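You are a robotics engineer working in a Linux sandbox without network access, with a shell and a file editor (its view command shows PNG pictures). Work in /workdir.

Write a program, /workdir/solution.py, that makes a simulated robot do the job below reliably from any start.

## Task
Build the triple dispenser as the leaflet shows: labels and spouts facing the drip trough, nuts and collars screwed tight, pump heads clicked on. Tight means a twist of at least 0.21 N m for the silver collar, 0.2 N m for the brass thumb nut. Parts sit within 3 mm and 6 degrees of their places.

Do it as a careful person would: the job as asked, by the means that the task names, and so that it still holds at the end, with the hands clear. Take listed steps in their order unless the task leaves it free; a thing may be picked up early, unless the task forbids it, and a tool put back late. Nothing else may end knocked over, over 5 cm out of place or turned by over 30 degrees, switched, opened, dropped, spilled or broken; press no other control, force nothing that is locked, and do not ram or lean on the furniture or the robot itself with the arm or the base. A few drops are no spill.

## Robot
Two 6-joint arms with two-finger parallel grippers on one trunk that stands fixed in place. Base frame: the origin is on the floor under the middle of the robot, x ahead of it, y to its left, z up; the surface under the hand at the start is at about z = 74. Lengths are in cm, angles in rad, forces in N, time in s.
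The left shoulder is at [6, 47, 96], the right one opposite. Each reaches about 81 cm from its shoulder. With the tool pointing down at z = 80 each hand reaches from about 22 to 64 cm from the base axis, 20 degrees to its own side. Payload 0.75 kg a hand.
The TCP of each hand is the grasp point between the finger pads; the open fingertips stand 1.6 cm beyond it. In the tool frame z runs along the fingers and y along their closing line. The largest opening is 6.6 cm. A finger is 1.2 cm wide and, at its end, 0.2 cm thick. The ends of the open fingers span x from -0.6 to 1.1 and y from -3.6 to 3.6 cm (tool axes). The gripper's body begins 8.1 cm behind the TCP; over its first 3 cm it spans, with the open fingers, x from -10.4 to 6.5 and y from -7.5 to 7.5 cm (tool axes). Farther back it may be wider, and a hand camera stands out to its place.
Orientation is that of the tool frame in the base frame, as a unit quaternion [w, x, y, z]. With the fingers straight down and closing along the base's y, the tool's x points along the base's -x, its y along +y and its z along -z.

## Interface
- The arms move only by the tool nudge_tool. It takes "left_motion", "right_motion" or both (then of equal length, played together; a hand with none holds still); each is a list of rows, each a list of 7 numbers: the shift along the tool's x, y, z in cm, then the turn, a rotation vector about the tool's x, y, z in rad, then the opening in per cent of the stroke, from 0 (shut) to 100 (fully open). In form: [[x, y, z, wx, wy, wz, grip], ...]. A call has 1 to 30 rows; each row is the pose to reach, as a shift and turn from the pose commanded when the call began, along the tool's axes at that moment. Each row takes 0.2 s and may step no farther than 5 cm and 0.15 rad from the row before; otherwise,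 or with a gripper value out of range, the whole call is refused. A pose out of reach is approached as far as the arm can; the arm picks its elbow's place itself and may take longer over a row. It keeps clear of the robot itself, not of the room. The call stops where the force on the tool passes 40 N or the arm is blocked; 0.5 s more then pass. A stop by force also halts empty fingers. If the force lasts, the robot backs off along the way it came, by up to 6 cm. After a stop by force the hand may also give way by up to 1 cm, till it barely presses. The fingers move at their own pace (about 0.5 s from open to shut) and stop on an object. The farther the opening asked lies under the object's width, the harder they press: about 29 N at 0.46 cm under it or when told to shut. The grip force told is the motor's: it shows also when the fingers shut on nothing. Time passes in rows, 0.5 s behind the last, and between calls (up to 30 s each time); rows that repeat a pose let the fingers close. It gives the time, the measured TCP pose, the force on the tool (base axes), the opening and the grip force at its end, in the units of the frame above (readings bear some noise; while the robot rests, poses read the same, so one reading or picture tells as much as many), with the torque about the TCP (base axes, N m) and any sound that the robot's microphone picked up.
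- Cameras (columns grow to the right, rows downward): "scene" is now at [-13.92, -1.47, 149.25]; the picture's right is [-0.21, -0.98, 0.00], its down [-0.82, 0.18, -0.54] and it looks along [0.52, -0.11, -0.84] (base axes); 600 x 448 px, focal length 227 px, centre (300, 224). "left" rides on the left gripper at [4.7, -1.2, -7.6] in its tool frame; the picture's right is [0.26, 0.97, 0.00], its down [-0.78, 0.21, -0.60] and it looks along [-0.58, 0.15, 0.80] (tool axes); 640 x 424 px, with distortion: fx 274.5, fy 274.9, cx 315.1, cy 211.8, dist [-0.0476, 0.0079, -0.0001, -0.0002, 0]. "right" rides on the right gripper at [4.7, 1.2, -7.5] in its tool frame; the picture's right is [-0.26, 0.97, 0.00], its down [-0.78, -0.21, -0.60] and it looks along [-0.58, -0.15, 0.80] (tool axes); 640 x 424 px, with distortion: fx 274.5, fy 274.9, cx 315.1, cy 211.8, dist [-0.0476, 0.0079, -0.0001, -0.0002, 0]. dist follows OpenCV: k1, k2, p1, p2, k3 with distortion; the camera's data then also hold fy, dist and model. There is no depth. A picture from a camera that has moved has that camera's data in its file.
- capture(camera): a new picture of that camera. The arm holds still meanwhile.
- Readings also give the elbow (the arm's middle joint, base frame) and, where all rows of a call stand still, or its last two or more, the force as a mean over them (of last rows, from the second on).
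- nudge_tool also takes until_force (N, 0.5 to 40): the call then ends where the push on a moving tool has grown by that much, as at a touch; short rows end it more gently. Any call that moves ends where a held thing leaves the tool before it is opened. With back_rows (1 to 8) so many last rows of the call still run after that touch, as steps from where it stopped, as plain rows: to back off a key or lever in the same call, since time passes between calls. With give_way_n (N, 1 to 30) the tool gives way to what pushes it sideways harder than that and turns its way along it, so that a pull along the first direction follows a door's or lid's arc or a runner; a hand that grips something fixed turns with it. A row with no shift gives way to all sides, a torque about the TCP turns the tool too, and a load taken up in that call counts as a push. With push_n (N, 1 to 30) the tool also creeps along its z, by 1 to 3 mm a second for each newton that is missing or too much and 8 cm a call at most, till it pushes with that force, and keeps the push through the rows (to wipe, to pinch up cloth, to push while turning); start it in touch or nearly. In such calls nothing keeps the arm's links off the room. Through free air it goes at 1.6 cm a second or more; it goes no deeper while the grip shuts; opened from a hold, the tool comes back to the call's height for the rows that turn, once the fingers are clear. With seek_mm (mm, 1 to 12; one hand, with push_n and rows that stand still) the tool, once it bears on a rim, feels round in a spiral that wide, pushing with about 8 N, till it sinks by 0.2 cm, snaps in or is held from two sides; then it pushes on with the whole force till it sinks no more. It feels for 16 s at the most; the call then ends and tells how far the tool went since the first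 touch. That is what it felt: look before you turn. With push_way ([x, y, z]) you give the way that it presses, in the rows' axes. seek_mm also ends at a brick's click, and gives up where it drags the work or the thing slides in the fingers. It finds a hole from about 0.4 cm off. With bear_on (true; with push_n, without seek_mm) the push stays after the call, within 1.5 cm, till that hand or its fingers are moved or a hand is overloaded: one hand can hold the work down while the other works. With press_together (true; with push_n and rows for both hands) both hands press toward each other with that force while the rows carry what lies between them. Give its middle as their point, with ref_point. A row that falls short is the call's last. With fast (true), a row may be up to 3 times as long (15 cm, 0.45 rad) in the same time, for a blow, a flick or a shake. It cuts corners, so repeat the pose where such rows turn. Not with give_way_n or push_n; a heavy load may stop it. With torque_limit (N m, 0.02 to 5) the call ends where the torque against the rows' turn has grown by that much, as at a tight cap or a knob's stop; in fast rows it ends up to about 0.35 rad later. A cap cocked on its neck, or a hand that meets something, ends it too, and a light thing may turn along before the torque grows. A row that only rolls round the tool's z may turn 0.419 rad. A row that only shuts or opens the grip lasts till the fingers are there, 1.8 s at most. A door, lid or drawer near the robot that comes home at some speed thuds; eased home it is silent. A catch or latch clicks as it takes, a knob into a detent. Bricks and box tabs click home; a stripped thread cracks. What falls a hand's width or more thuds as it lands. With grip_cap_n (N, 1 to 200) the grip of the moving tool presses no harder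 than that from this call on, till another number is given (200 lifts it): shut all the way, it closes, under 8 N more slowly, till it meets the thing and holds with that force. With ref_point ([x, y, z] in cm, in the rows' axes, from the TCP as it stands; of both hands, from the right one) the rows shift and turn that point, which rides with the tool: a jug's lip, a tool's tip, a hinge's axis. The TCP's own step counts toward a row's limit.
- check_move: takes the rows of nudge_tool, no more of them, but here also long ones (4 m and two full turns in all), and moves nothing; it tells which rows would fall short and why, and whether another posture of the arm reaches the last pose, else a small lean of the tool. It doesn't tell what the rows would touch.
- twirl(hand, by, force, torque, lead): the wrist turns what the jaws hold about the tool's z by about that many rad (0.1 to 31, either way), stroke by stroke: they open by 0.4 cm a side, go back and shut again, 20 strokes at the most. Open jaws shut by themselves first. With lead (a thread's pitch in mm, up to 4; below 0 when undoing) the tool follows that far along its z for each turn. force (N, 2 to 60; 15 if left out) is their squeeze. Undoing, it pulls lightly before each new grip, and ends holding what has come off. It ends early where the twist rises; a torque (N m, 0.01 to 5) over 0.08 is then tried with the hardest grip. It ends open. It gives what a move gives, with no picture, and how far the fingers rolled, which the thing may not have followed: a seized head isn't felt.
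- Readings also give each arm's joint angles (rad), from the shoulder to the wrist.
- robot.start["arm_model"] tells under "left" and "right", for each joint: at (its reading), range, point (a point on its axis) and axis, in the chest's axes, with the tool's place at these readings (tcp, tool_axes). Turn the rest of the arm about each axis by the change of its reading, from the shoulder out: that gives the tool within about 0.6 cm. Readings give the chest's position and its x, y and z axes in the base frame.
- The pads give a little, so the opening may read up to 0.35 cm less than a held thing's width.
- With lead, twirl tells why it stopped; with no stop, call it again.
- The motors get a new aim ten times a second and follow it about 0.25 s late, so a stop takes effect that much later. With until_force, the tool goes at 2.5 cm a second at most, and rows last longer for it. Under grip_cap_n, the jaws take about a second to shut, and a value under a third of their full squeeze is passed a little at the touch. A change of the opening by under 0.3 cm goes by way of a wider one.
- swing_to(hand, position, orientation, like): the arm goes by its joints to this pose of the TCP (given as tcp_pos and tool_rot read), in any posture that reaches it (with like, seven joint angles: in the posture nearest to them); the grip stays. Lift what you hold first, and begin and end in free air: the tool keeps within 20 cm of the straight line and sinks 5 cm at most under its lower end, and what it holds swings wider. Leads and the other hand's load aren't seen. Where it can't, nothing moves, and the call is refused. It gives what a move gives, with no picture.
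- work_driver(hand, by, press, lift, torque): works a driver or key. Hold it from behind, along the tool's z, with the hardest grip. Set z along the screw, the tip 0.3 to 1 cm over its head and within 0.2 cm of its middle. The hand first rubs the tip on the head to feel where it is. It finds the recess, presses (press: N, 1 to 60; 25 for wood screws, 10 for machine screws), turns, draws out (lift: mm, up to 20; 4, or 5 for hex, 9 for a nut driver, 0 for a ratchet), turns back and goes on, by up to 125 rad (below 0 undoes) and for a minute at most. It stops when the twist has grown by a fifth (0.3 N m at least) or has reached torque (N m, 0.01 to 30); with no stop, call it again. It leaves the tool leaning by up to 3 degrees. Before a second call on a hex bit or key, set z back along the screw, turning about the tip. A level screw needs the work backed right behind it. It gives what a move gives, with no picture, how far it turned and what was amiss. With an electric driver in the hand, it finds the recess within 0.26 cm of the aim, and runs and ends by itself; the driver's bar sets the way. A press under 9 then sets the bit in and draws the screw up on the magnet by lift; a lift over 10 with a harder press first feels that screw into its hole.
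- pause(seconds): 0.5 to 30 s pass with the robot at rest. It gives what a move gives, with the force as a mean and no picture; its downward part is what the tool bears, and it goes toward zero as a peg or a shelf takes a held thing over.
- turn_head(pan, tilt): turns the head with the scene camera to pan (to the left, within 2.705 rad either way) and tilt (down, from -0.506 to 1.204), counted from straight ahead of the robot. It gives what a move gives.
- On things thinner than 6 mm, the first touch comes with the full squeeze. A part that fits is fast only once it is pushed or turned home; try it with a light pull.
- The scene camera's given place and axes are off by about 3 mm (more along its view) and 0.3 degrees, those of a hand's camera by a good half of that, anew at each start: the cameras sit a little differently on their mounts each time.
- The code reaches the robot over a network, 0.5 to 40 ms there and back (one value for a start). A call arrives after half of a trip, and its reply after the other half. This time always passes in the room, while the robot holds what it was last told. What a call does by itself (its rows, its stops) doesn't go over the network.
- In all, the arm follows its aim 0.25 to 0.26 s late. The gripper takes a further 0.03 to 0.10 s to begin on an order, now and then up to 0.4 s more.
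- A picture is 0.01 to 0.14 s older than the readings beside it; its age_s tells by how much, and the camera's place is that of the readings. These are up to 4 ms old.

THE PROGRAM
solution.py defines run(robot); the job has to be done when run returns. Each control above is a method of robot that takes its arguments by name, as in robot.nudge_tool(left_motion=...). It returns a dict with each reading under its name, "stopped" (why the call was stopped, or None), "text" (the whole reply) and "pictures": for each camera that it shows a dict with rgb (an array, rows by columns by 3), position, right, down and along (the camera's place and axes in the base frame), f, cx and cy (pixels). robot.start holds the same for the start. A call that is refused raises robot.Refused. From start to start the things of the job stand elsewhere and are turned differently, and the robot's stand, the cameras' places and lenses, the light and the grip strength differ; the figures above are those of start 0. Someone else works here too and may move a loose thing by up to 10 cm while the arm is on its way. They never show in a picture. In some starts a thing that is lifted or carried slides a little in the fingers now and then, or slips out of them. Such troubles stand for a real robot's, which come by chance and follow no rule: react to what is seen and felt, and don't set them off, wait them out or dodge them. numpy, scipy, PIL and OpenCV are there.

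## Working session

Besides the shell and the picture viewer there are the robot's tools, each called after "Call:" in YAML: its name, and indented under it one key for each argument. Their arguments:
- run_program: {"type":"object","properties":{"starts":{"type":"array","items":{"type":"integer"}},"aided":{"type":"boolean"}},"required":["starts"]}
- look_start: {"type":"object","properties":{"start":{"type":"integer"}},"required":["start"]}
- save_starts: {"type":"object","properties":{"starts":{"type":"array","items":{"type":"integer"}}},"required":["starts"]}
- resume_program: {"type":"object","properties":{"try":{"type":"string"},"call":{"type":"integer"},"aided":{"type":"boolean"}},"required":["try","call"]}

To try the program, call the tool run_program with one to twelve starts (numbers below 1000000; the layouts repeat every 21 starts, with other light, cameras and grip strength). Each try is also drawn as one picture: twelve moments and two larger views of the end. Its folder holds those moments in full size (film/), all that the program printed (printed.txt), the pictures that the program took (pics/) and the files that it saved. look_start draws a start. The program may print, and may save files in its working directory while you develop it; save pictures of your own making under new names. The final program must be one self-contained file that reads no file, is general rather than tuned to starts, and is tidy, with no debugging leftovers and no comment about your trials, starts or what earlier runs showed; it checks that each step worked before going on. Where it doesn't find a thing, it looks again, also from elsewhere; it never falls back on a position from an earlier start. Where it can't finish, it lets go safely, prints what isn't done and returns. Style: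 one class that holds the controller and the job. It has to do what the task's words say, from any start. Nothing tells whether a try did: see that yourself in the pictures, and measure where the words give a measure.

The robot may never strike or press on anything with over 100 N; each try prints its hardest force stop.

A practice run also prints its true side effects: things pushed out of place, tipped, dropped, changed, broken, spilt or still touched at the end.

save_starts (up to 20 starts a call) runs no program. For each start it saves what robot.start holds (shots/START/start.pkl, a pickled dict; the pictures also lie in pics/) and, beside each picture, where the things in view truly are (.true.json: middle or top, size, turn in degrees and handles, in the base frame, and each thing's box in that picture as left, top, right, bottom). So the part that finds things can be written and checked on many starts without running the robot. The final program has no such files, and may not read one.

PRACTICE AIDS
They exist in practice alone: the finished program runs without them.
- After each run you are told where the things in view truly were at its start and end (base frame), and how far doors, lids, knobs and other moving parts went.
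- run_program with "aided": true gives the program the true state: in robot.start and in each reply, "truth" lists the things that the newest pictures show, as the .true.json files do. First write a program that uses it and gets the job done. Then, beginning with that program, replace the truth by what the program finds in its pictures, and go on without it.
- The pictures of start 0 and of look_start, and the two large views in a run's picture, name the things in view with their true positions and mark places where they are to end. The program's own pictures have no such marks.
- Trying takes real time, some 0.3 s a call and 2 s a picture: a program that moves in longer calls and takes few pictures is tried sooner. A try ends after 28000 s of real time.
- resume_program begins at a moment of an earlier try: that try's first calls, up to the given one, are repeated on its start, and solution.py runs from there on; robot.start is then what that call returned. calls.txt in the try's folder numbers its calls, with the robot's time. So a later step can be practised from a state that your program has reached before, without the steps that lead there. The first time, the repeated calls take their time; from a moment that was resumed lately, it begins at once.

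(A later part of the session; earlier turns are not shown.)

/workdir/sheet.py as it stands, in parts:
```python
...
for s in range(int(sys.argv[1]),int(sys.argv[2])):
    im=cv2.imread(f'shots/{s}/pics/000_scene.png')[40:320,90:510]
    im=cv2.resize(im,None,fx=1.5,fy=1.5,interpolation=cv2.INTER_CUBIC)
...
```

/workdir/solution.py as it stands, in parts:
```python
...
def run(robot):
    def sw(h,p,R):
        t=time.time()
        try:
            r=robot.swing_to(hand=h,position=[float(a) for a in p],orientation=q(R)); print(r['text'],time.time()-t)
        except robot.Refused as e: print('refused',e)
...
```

View /workdir/runs/003_start0/film.png

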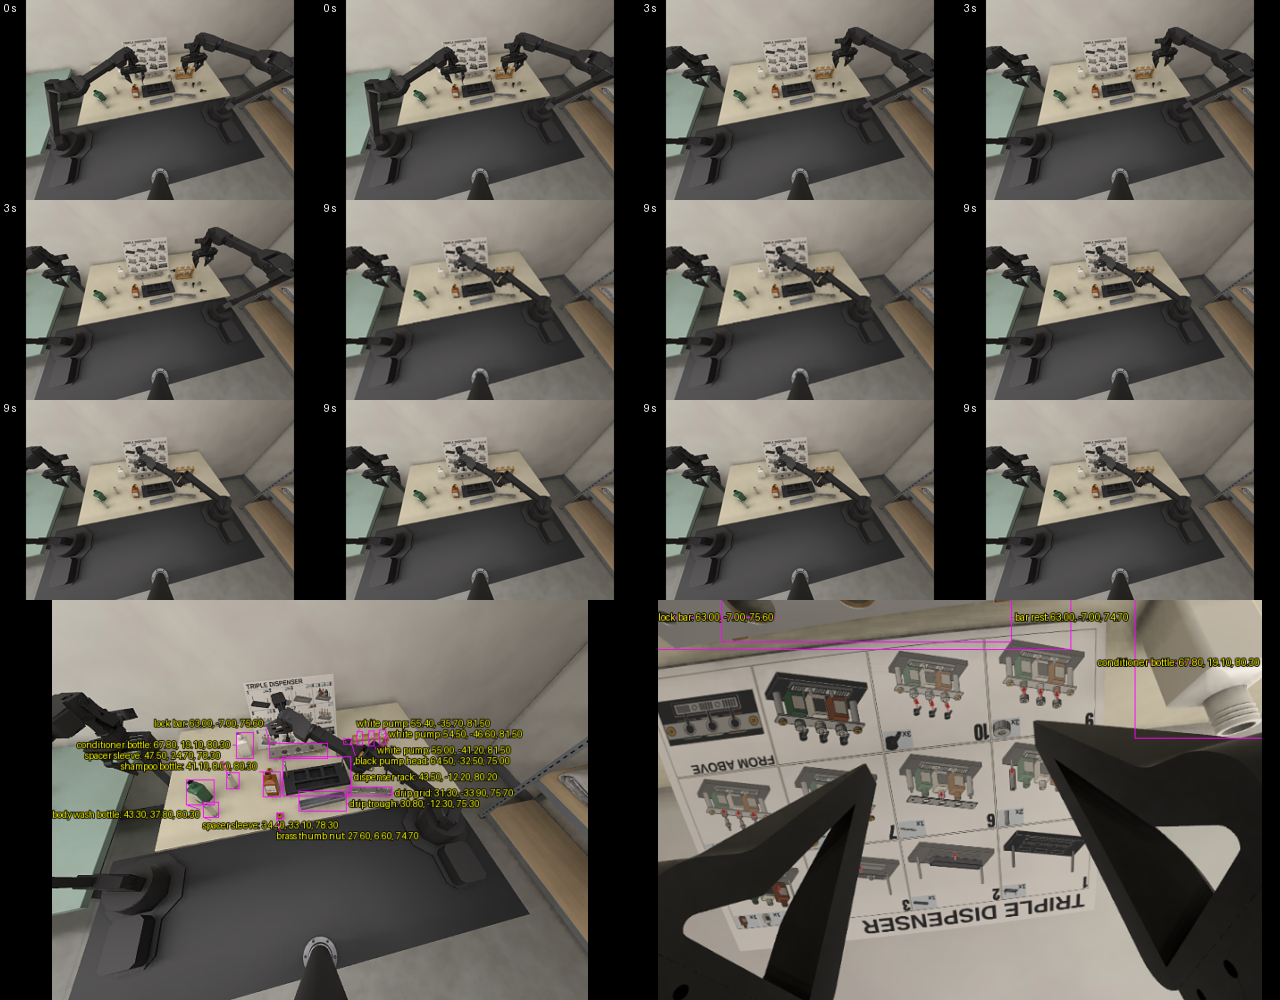

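```bash
cd /workdir; python3 - <<'E'
import cv2,numpy as np
ims=[cv2.resize(cv2.rotate(cv2.imread(f'runs/003_start0/pics/{n:03d}_right.png'),cv2.ROTATE_180),None,fx=1.5,fy=1.5,interpolation=cv2.INTER_CUBIC) for n in (5,7,9,14)]
cv2.imwrite('v/a.png',np.vstack([np.hstack(ims[:2]),np.hstack(ims[2:])]))
E
```

```text
(no output)
```

View /workdir/v/a.png

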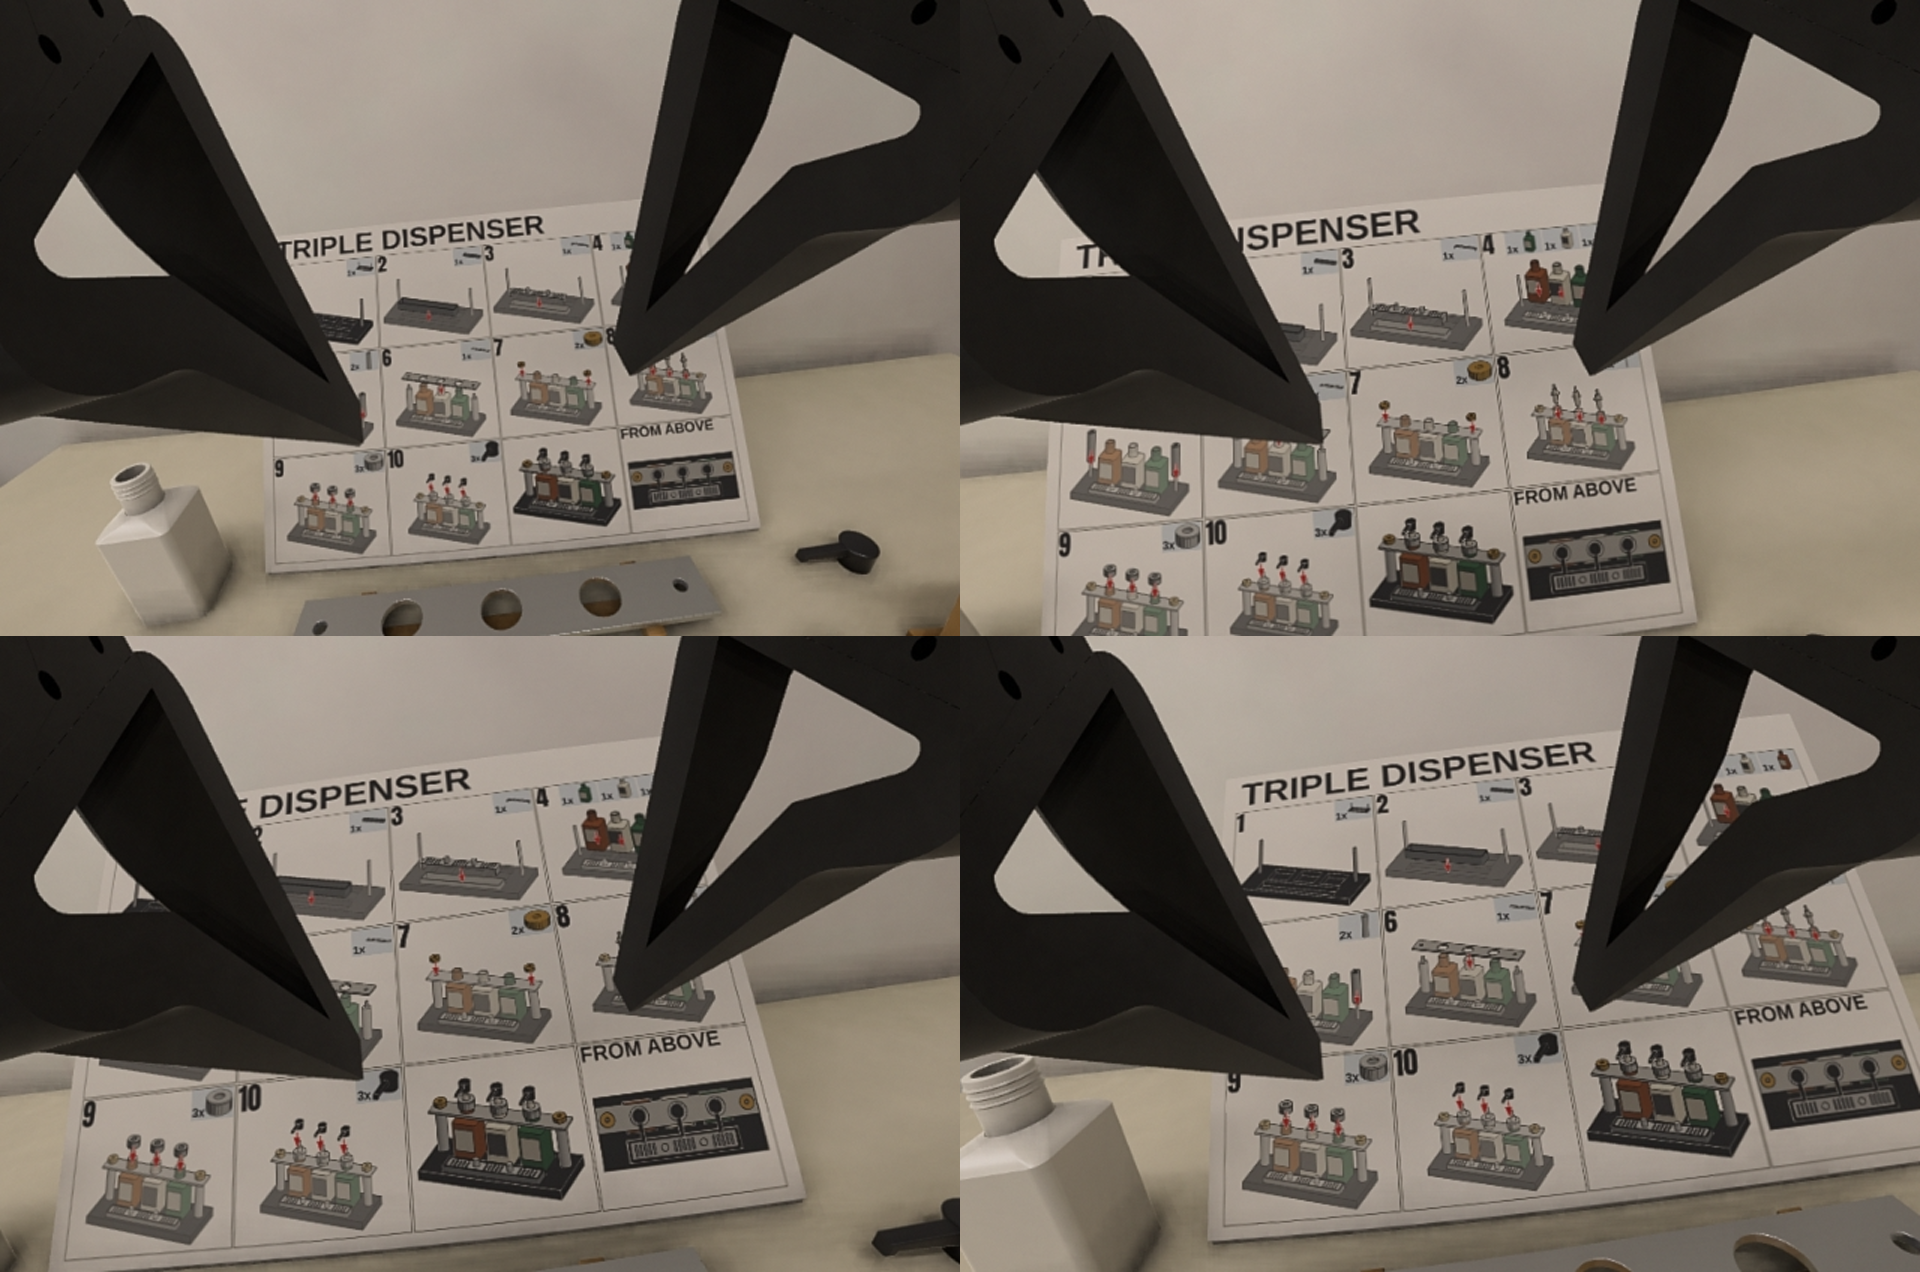

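```bash
cd /workdir; cat > cam.py <<'E'
import numpy as np,cv2,json,pickle
def loadpic(path):
    d=json.load(open(path[:-4]+'.json')); d['rgb']=cv2.imread(path)[...,::-1].copy()
    for k in ('position','right','down','along'): d[k]=np.array(d[k],float)
    return d
def proj(p,X):
    X=np.asarray(X,float)-p['position']
    z=X@p['along']; x=X@p['right']/z; y=X@p['down']/z
    if 'dist' in p:
        k1,k2,p1,p2,k3=p['dist']; r2=x*x+y*y; g=1+k1*r2+k2*r2*r2+k3*r2**3
        x,y=x*g+2*p1*x*y+p2*(r2+2*x*x), y*g+p1*(r2+2*y*y)+2*p2*x*y
    return np.stack([p['cx']+p['f']*x,p['cy']+p.get('fy',p['f'])*y],-1)
def truth(s):
    T={}
    for c in ['scene','left','right']:
        for t in json.load(open(f'/workdir/shots/{s}/pics/000_{c}.true.json'))['things']:
            T[(t['name'],tuple(t['centre']))]=t
    return list(T.values())
E
python3 - <<'E'
from cam import *
ims=[]
for s in range(20):
    p=loadpic(f'shots/{s}/pics/000_scene.png')
    r=[t for t in truth(s) if t['name']=='dispenser rack'][0]
    c=proj(p,[r['centre'][0]+32,r['centre'][1],85])
    w=int(p['f']*0.33)
    im=cv2.getRectSubPix(p['rgb'],(2*w,int(1.5*w)),tuple(map(float,c)))
    im=cv2.resize(im,(480,360),interpolation=cv2.INTER_CUBIC)[...,::-1].copy()
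    cv2.putText(im,str(s),(5,25),0,0.8,(0,0,255),2); ims.append(im)
    print(s,p['f'],p['position'],p['rgb'].shape, pickle.load(open(f'shots/{s}/start.pkl','rb'))['head pan, tilt'])
cv2.imwrite('v/a.png',np.vstack([np.hstack(ims[i:i+4]) for i in range(0,20,4)]))
E
```

```text
0 226.8 [-13.92  -1.47 149.25] (448, 600, 3) [-0.213, 1.004]
1 301.1 [-13.11   0.67 150.09] (448, 600, 3) [0.089, 0.888]
2 235.4 [-12.48   0.17 151.08] (448, 600, 3) [0.019, 0.764]
3 301.9 [-13.21  -2.01 150.29] (448, 600, 3) [-0.264, 0.862]
4 293.4 [-13.64   0.8  149.43] (448, 600, 3) [0.113, 0.977]
5 252.1 [-12.37  -0.62 151.32] (448, 600, 3) [-0.073, 0.735]
6 245.2 [-12.45  -0.85 151.2 ] (448, 600, 3) [-0.101, 0.75]
7 280.0 [-13.53   0.87 149.58] (448, 600, 3) [0.12, 0.958]
8 229.0 [-1.281e+01  1.200e-01  1.505e+02] (448, 600, 3) [0.016, 0.836]
9 246.7 [-13.84  -0.58 149.18] (448, 600, 3) [-0.084, 1.014]
10 248.9 [-12.79   0.39 150.54] (448, 600, 3) [0.049, 0.829]
11 295.7 [-12.56  -0.19 150.93] (448, 600, 3) [-0.023, 0.784]
12 224.9 [-14.29  -0.61 148.73] (448, 600, 3) [-0.094, 1.08]
13 273.8 [-12.54  -0.71 151.01] (448, 600, 3) [-0.087, 0.773]
14 275.5 [-12.59  -1.02 150.99] (448, 600, 3) [-0.124, 0.775]
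15 255.3 [-12.31   1.45 151.65] (448, 600, 3) [0.171, 0.695]
16 236.2 [-12.53  -2.02 151.43] (448, 600, 3) [-0.243, 0.721]
17 289.4 [-13.15  -1.21 150.13] (448, 600, 3) [-0.157, 0.883]
18 236.8 [-13.24   0.91 149.95] (448, 600, 3) [0.122, 0.908]
19 237.7 [-12.4    0.5  151.23] (448, 600, 3) [0.059, 0.745]
```

View /workdir/v/a.png

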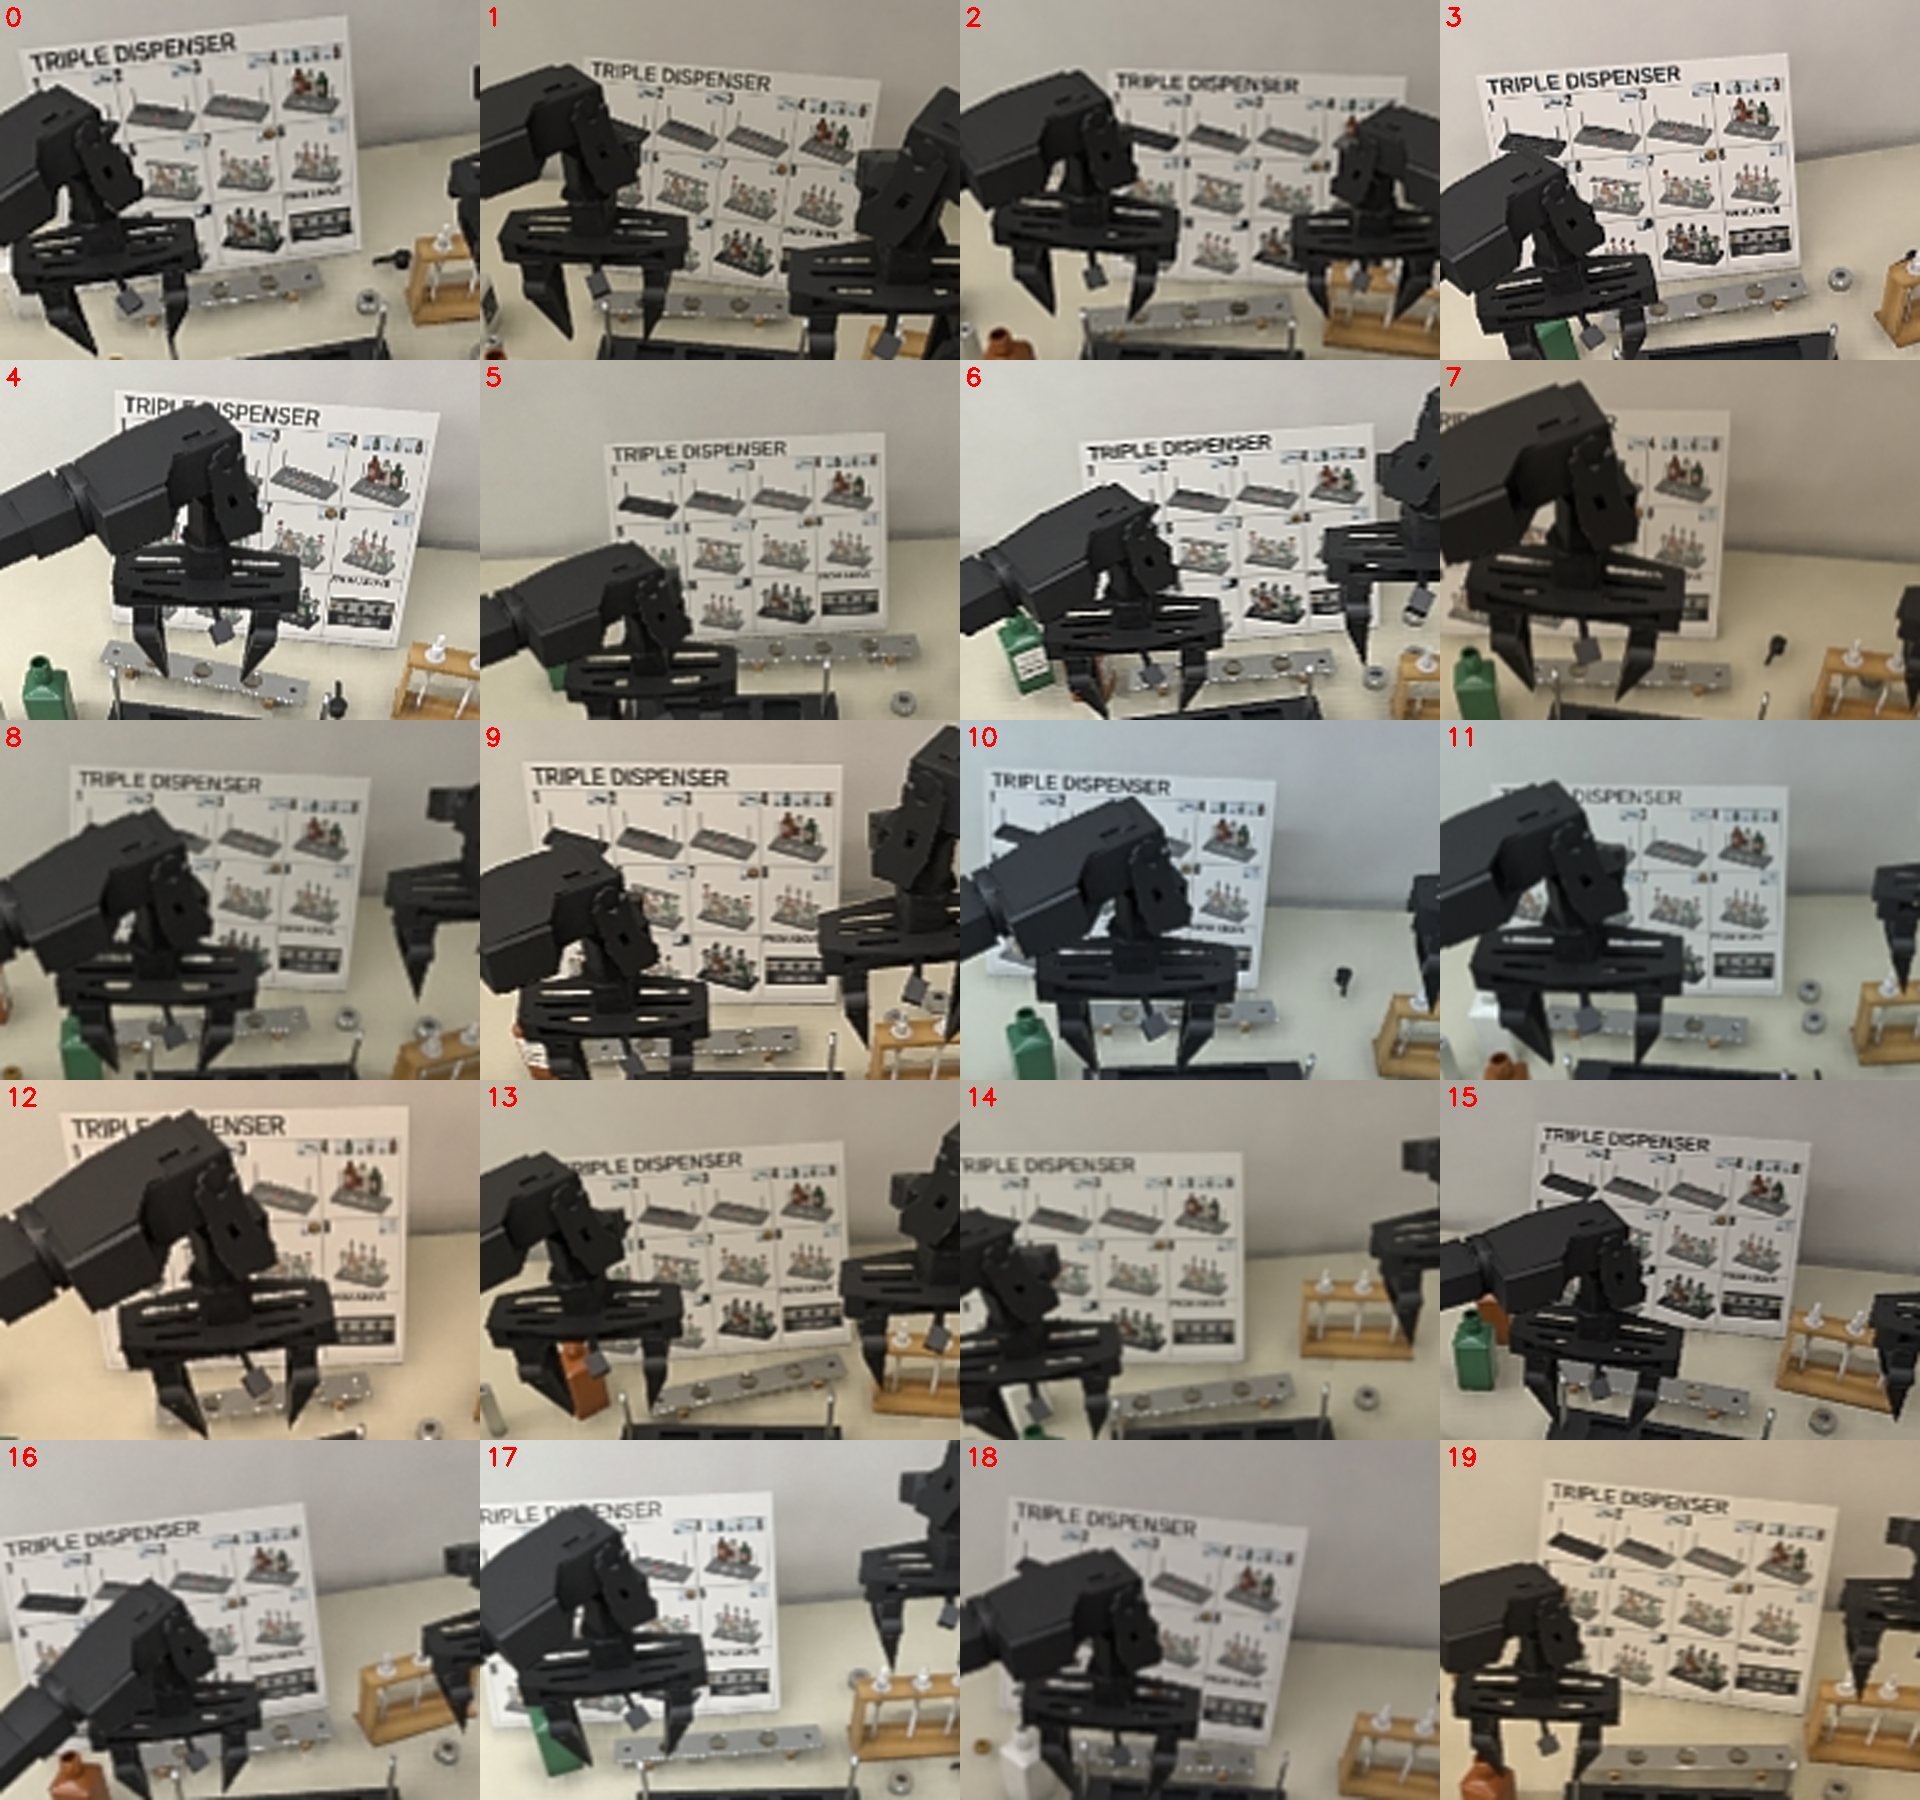

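```bash
cd /workdir; cat > solution.py <<'E'
import numpy as np, time, pickle
from scipy.spatial.transform import Rotation as Rot
def q(R):
    x,y,z,w=Rot.from_matrix(R).as_quat(); return [float(w),float(x),float(y),float(z)]
DOWN=np.diag([-1.,1,-1])
def run(robot):
    log=[]
    def view(h,tgt,d,yaw,pitch=0,off=(0,0,0)):
        R=Rot.from_euler('z',yaw,degrees=True).as_matrix()@Rot.from_euler('y',-pitch,degrees=True).as_matrix()@DOWN
        p=np.array(tgt,float)-R[:,2]*d+np.array(off)
        try:
            r=robot.swing_to(hand=h,position=[float(a) for a in p],orientation=q(R))
        except robot.Refused as e:
            print('refused',tgt,yaw,pitch,e); return
        r=robot.pause(seconds=0.5)
        c=robot.capture(camera=h)
        log.append(dict(h=h,p=p,R=R,r={k:v for k,v in r.items() if k not in('pictures','truth')},pic=c['pictures'][h],truth=c.get('truth')))
        print(len(log)-1,h,np.round(p,1),yaw,pitch,r[h+'_tcp_pos'],r['stopped'])
    robot.swing_to(hand='left',position=[35,40,105],orientation=q(DOWN))
    rack=(43.5,-12.2,76)
    for yaw,pitch,d in [(0,0,24),(0,0,16),(0,-15,20),(0,20,20),(40,0,20),(90,0,20),(90,-15,22),(140,0,20),(180,0,20),(140,0,20),(40,0,20),(-45,0,20),(-90,0,20),(0,0,20)]:
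        view('right',rack,d,yaw,pitch,(-2,0,0))
    view('right',(43.5,-25,86.5),4,0)
    view('right',(43.5,-25,86.5),4,0,35)
    view('right',(43.5,-12,76),7,0)
    view('right',(30.8,-12.3,76),16,0)
    view('right',(30.8,-12.3,76),7,0)
    view('right',(30.8,-12.3,76),15,90)
    view('right',(31.3,-33.9,76),15,0)
    view('right',(31.3,-33.9,76),6,-16)
    view('right',(31.3,-33.9,76),8,-16,30)
    view('right',(31.3,-33.9,76),14,74)
    view('right',(32.5,-52.5,76),14,0)
    view('right',(32.5,-52.5,76),3,-21)
    view('right',(32.5,-52.5,76),4,-21,35)
    view('right',(32.5,-52.5,76),4,-111)
    view('right',(42,-52.9,76),3,0)
    view('right',(42,-52.9,76),4,0,35)
    view('right',(42,-52.9,76),20,0)
    view('right',(55,-41.2,88),10,0)
    view('right',(55,-41.2,88),3,0)
    view('right',(55,-41.2,86),6,0,40)
    view('right',(55,-41.2,82),12,0,45)
    view('right',(55,-41.2,88),8,90)
    view('right',(60,-7,76),20,0)
    view('right',(61,-7,76),14,0)
    view('right',(61,-7,76),18,90)
    view('right',(35,-40,76),30,0)
    view('left',(43.3,37.8,86.6),12,0)
    view('left',(43.3,37.8,86.6),3,0)
    view('left',(41.1,8,86.6),12,0)
    view('left',(41.1,8,86.6),3,-9)
    view('left',(41.1,8,84),9,-9,35)
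    view('left',(41.1,8,86.6),5,-99)
    view('left',(41.1,8,86.6),12,-50)
    view('left',(27.6,6.6,75),20,0)
    view('left',(27.6,6.6,75),3.5,0)
    view('left',(27.6,6.6,75),5,-30,35)
    view('left',(27.6,6.6,75),20,0)
    view('left',(47.5,24.7,82.6),10,0)
    view('left',(47.5,24.7,82.6),3,0)
    view('left',(62,19,86.6),8,0)
    view('left',(63,2,76),16,0)
    for yaw,pitch,d in [(0,0,24),(0,0,16),(0,-15,20),(-40,0,20),(-90,0,20),(-140,0,20),(-40,0,20),(45,0,20)]:
        view('left',rack,d,yaw,pitch,(-2,0,0))
    pickle.dump((robot.start,log),open('log.pkl','wb'))
E
```

```text
(no output)
```

Call:
run_program:
  starts: [0]

```text
start 0: the program ran to its end; ended at 130 s after 160 calls; force stops 0; side effects: none; picture: runs/004_start0/film.png
truly, at the start (base frame, cm): dispenser rack middle [43.5, -12.2, 80.2], turned -90.0 degrees; shampoo bottle middle [41.1, 8.0, 80.3], turned -99.0 degrees; white pump middle [55.4, -35.7, 81.5], turned 86.0 degrees; conditioner bottle middle [67.8, 19.1, 80.3], turned -175.0 degrees; white pump middle [55.0, -41.2, 81.5], turned 86.0 degrees; body wash bottle middle [43.3, 37.8, 80.3], turned -125.0 degrees; white pump middle [54.5, -46.6, 81.5], turned 86.0 degrees; spacer sleeve middle [34.4, 33.1, 78.3], turned 102.0 degrees; spacer sleeve middle [47.5, 24.7, 78.3], turned 85.0 degrees; lock bar middle [63.0, -7.0, 75.6], turned -89.0 degrees; drip trough middle [30.8, -12.3, 75.3], turned -87.0 degrees; drip grid middle [31.3, -33.9, 75.7], turned -106.0 degrees; silver collar middle [57.1, -27.0, 74.9], turned -100.0 degrees; black pump head middle [64.5, -32.5, 75.0], turned 179.0 degrees; silver collar middle [42.0, -52.9, 74.9], turned -157.0 degrees; black pump head middle [32.5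, -52.5, 75.0], turned -21.0 degrees
truly, at the end (base frame, cm): dispenser rack middle [43.5, -12.2, 80.2], turned -90.0 degrees; shampoo bottle middle [41.1, 8.0, 80.3], turned -99.0 degrees; white pump middle [55.4, -35.9, 81.5], turned 86.0 degrees; conditioner bottle middle [67.8, 19.1, 80.3], turned -175.0 degrees; white pump middle [54.9, -41.4, 81.5], turned 86.0 degrees; body wash bottle middle [43.3, 37.8, 80.3], turned -125.0 degrees; white pump middle [54.4, -46.9, 81.5], turned 92.0 degrees; spacer sleeve middle [34.4, 33.1, 78.3], turned 102.0 degrees; spacer sleeve middle [47.5, 24.7, 78.3], turned 85.0 degrees; lock bar middle [63.0, -7.0, 75.6], turned -89.0 degrees; drip trough middle [30.8, -12.3, 75.3], turned -87.0 degrees; drip grid middle [31.3, -33.9, 75.7], turned -106.0 degrees; silver collar middle [57.1, -27.0, 74.9], turned -100.0 degrees; black pump head middle [64.5, -32.5, 75.0], turned 179.0 degrees; silver collar middle [42.3, -53.8, 74.9], turned -157.0 degrees; black pump head middle [32.7, -52.0, 75.0], turned -21.0 degrees
32.8  82.9] -16 30 [27.36, -32.98, 82.57] None
22 right [ 31.3 -33.9  90. ] 74 0 [30.78, -34.18, 89.14] None
23 right [ 32.5 -52.5  90. ] 0 0 [32.41, -52.41, 89.55] None
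24 right [ 32.5 -52.5  79. ] -21 0 [32.43, -52.44, 78.93] None
25 right [ 30.4 -51.7  79.3] -21 35 [30.17, -51.71, 78.89] None
26 right [ 32.5 -52.5  80. ] -111 0 [32.04, -52.3, 79.74] None
27 right [ 42.  -52.9  79. ] 0 0 [41.47, -52.85, 78.63] None
28 right [ 39.7 -52.9  79.3] 0 35 [39.33, -52.84, 78.57] None
29 right [ 42.  -52.9  96. ] 0 0 [41.62, -52.96, 94.71] None
30 right [ 55.  -41.2  98. ] 0 0 [54.77, -41.21, 97.26] None
31 right [ 55.  -41.2  91. ] 0 0 [54.85, -41.21, 90.64] None
32 right [ 51.1 -41.2  90.6] 0 40 [50.86, -41.41, 89.4] None
33 right [ 46.5 -41.2  90.5] 0 45 [46.38, -41.43, 89.62] None
34 right [ 55.  -41.2  96. ] 90 0 [54.68, -41.16, 95.26] None
refused (60, -7, 76) 0 0 it found no way there; nothing moved
refused (61, -7, 76) 0 0 it found no way there; nothing moved
refused (61, -7, 76) 90 0 it found no way there; nothing moved
35 right [ 35. -40. 106.] 0 0 [35.1, -40.03, 105.39] None
36 left [43.3 37.8 98.6] 0 0 [42.87, 38.03, 98.0] None
37 left [43.3 37.8 89.6] 0 0 [43.27, 37.91, 89.42] None
38 left [41.1  8.  98.6] 0 0 [40.95, 8.1, 97.72] None
39 left [41.1  8.  89.6] -9 0 [40.97, 8.06, 89.15] None
40 left [36.   8.8 91.4] -9 35 [35.93, 9.04, 89.9] None
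41 left [41.1  8.  91.6] -99 0 [40.84, 8.29, 90.8] None
42 left [41.1  8.  98.6] -50 0 [40.95, 8.1, 96.97] None
43 left [27.6  6.6 95. ] 0 0 [27.64, 6.77, 93.55] None
44 left [27.6  6.6 78.5] 0 0 [27.68, 6.83, 78.25] None
refused (27.6, 6.6, 75) -30 35 it found no way there; nothing moved
45 left [27.6  6.6 95. ] 0 0 [27.47, 7.0, 93.17] None
46 left [47.5 24.7 92.6] 0 0 [47.13, 25.03, 91.9] None
47 left [47.5 24.7 85.6] 0 0 [47.46, 24.91, 85.3] None
refused (62, 19, 86.6) 0 0 it found no way there; nothing moved
refused (63, 2, 76) 0 0 it found no way there; nothing moved
refused (43.5, -12.2, 76) 0 0 it found no way there; nothing moved
refused (43.5, -12.2, 76) 0 0 it found no way there; nothing moved
refused (43.5, -12.2, 76) 0 -15 it found no way there; nothing moved
refused (43.5, -12.2, 76) -40 0 it found no way there; nothing moved
refused (43.5, -12.2, 76) -90 0 it found no way there; nothing moved
refused (43.5, -12.2, 76) -140 0 it found no way there; nothing moved
refused (43.5, -12.2, 76) -40 0 it found no way there; nothing moved
refused (43.5, -12.2, 76) 45 0 it found no way there; nothing moved
```

```bash
cd /workdir; ls runs/004_start0 | head; cat > show.py <<'E'
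import cv2,numpy as np,sys,pickle
st,log=pickle.load(open(sys.argv[1],'rb'))
ids=[int(a) for a in sys.argv[2].split(',')]
sc=float(sys.argv[3]) if len(sys.argv)>3 else 1
g=float(sys.argv[4]) if len(sys.argv)>4 else 1
n=int(1920//(640*sc))
ims=[]
for i in ids:
    im=log[i]['pic']['rgb'][...,::-1]
    im=(255*(im/255.)**g).astype(np.uint8)
    im=cv2.resize(im,None,fx=sc,fy=sc,interpolation=cv2.INTER_CUBIC)
    cv2.putText(im,str(i),(5,25),0,0.8,(0,0,255),2); ims.append(im)
while len(ims)%n: ims.append(ims[0]*0)
cv2.imwrite('v/a.png',np.vstack([np.hstack(ims[i:i+n]) for i in range(0,len(ims),n)]))
E
python3 show.py runs/004_start0/log.pkl 0,1,2,3,5,6,8,14,15,16,17,18 1 0.6
```

```text
calls.txt
film
film.png
log.pkl
pics
printed.txt
solution.py
```

View /workdir/v/a.png

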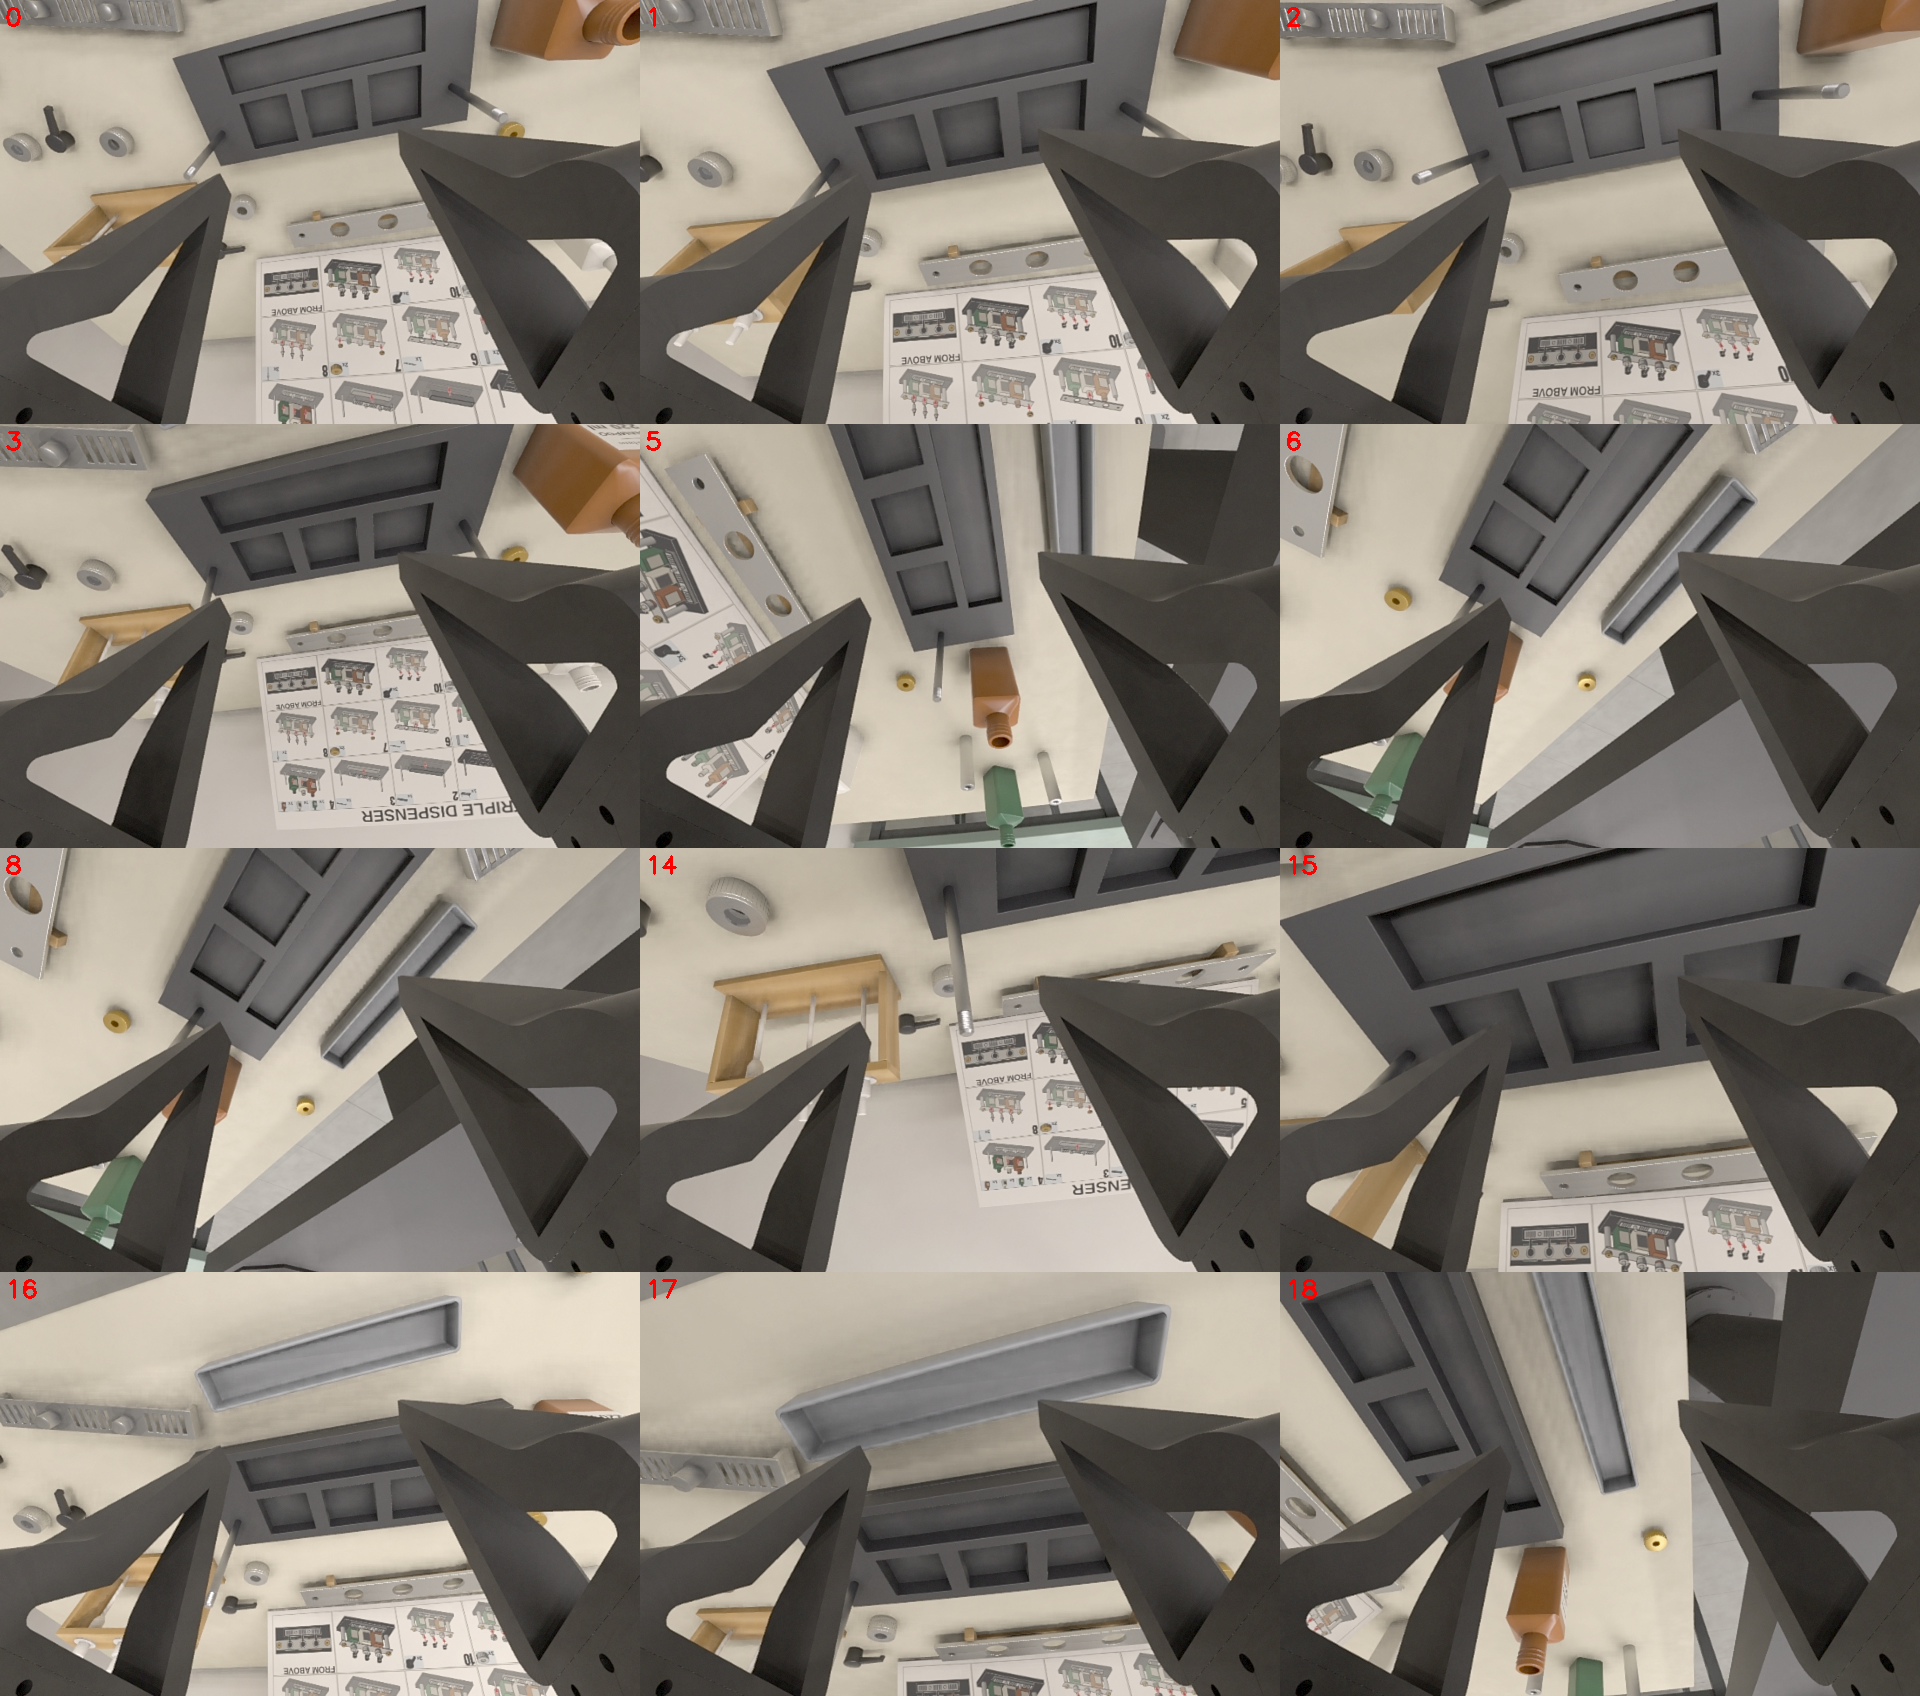

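```bash
cd /workdir; python3 show.py runs/004_start0/log.pkl 19,20,21,22,23,24,25,26,27,28,30,31,32,33,34 1 0.7; cp v/a.png v/b.png; python3 show.py runs/004_start0/log.pkl 35,36,37,38,39,40,41,42,43,44,46,47 1 0.7
```

```text
(no output)
```

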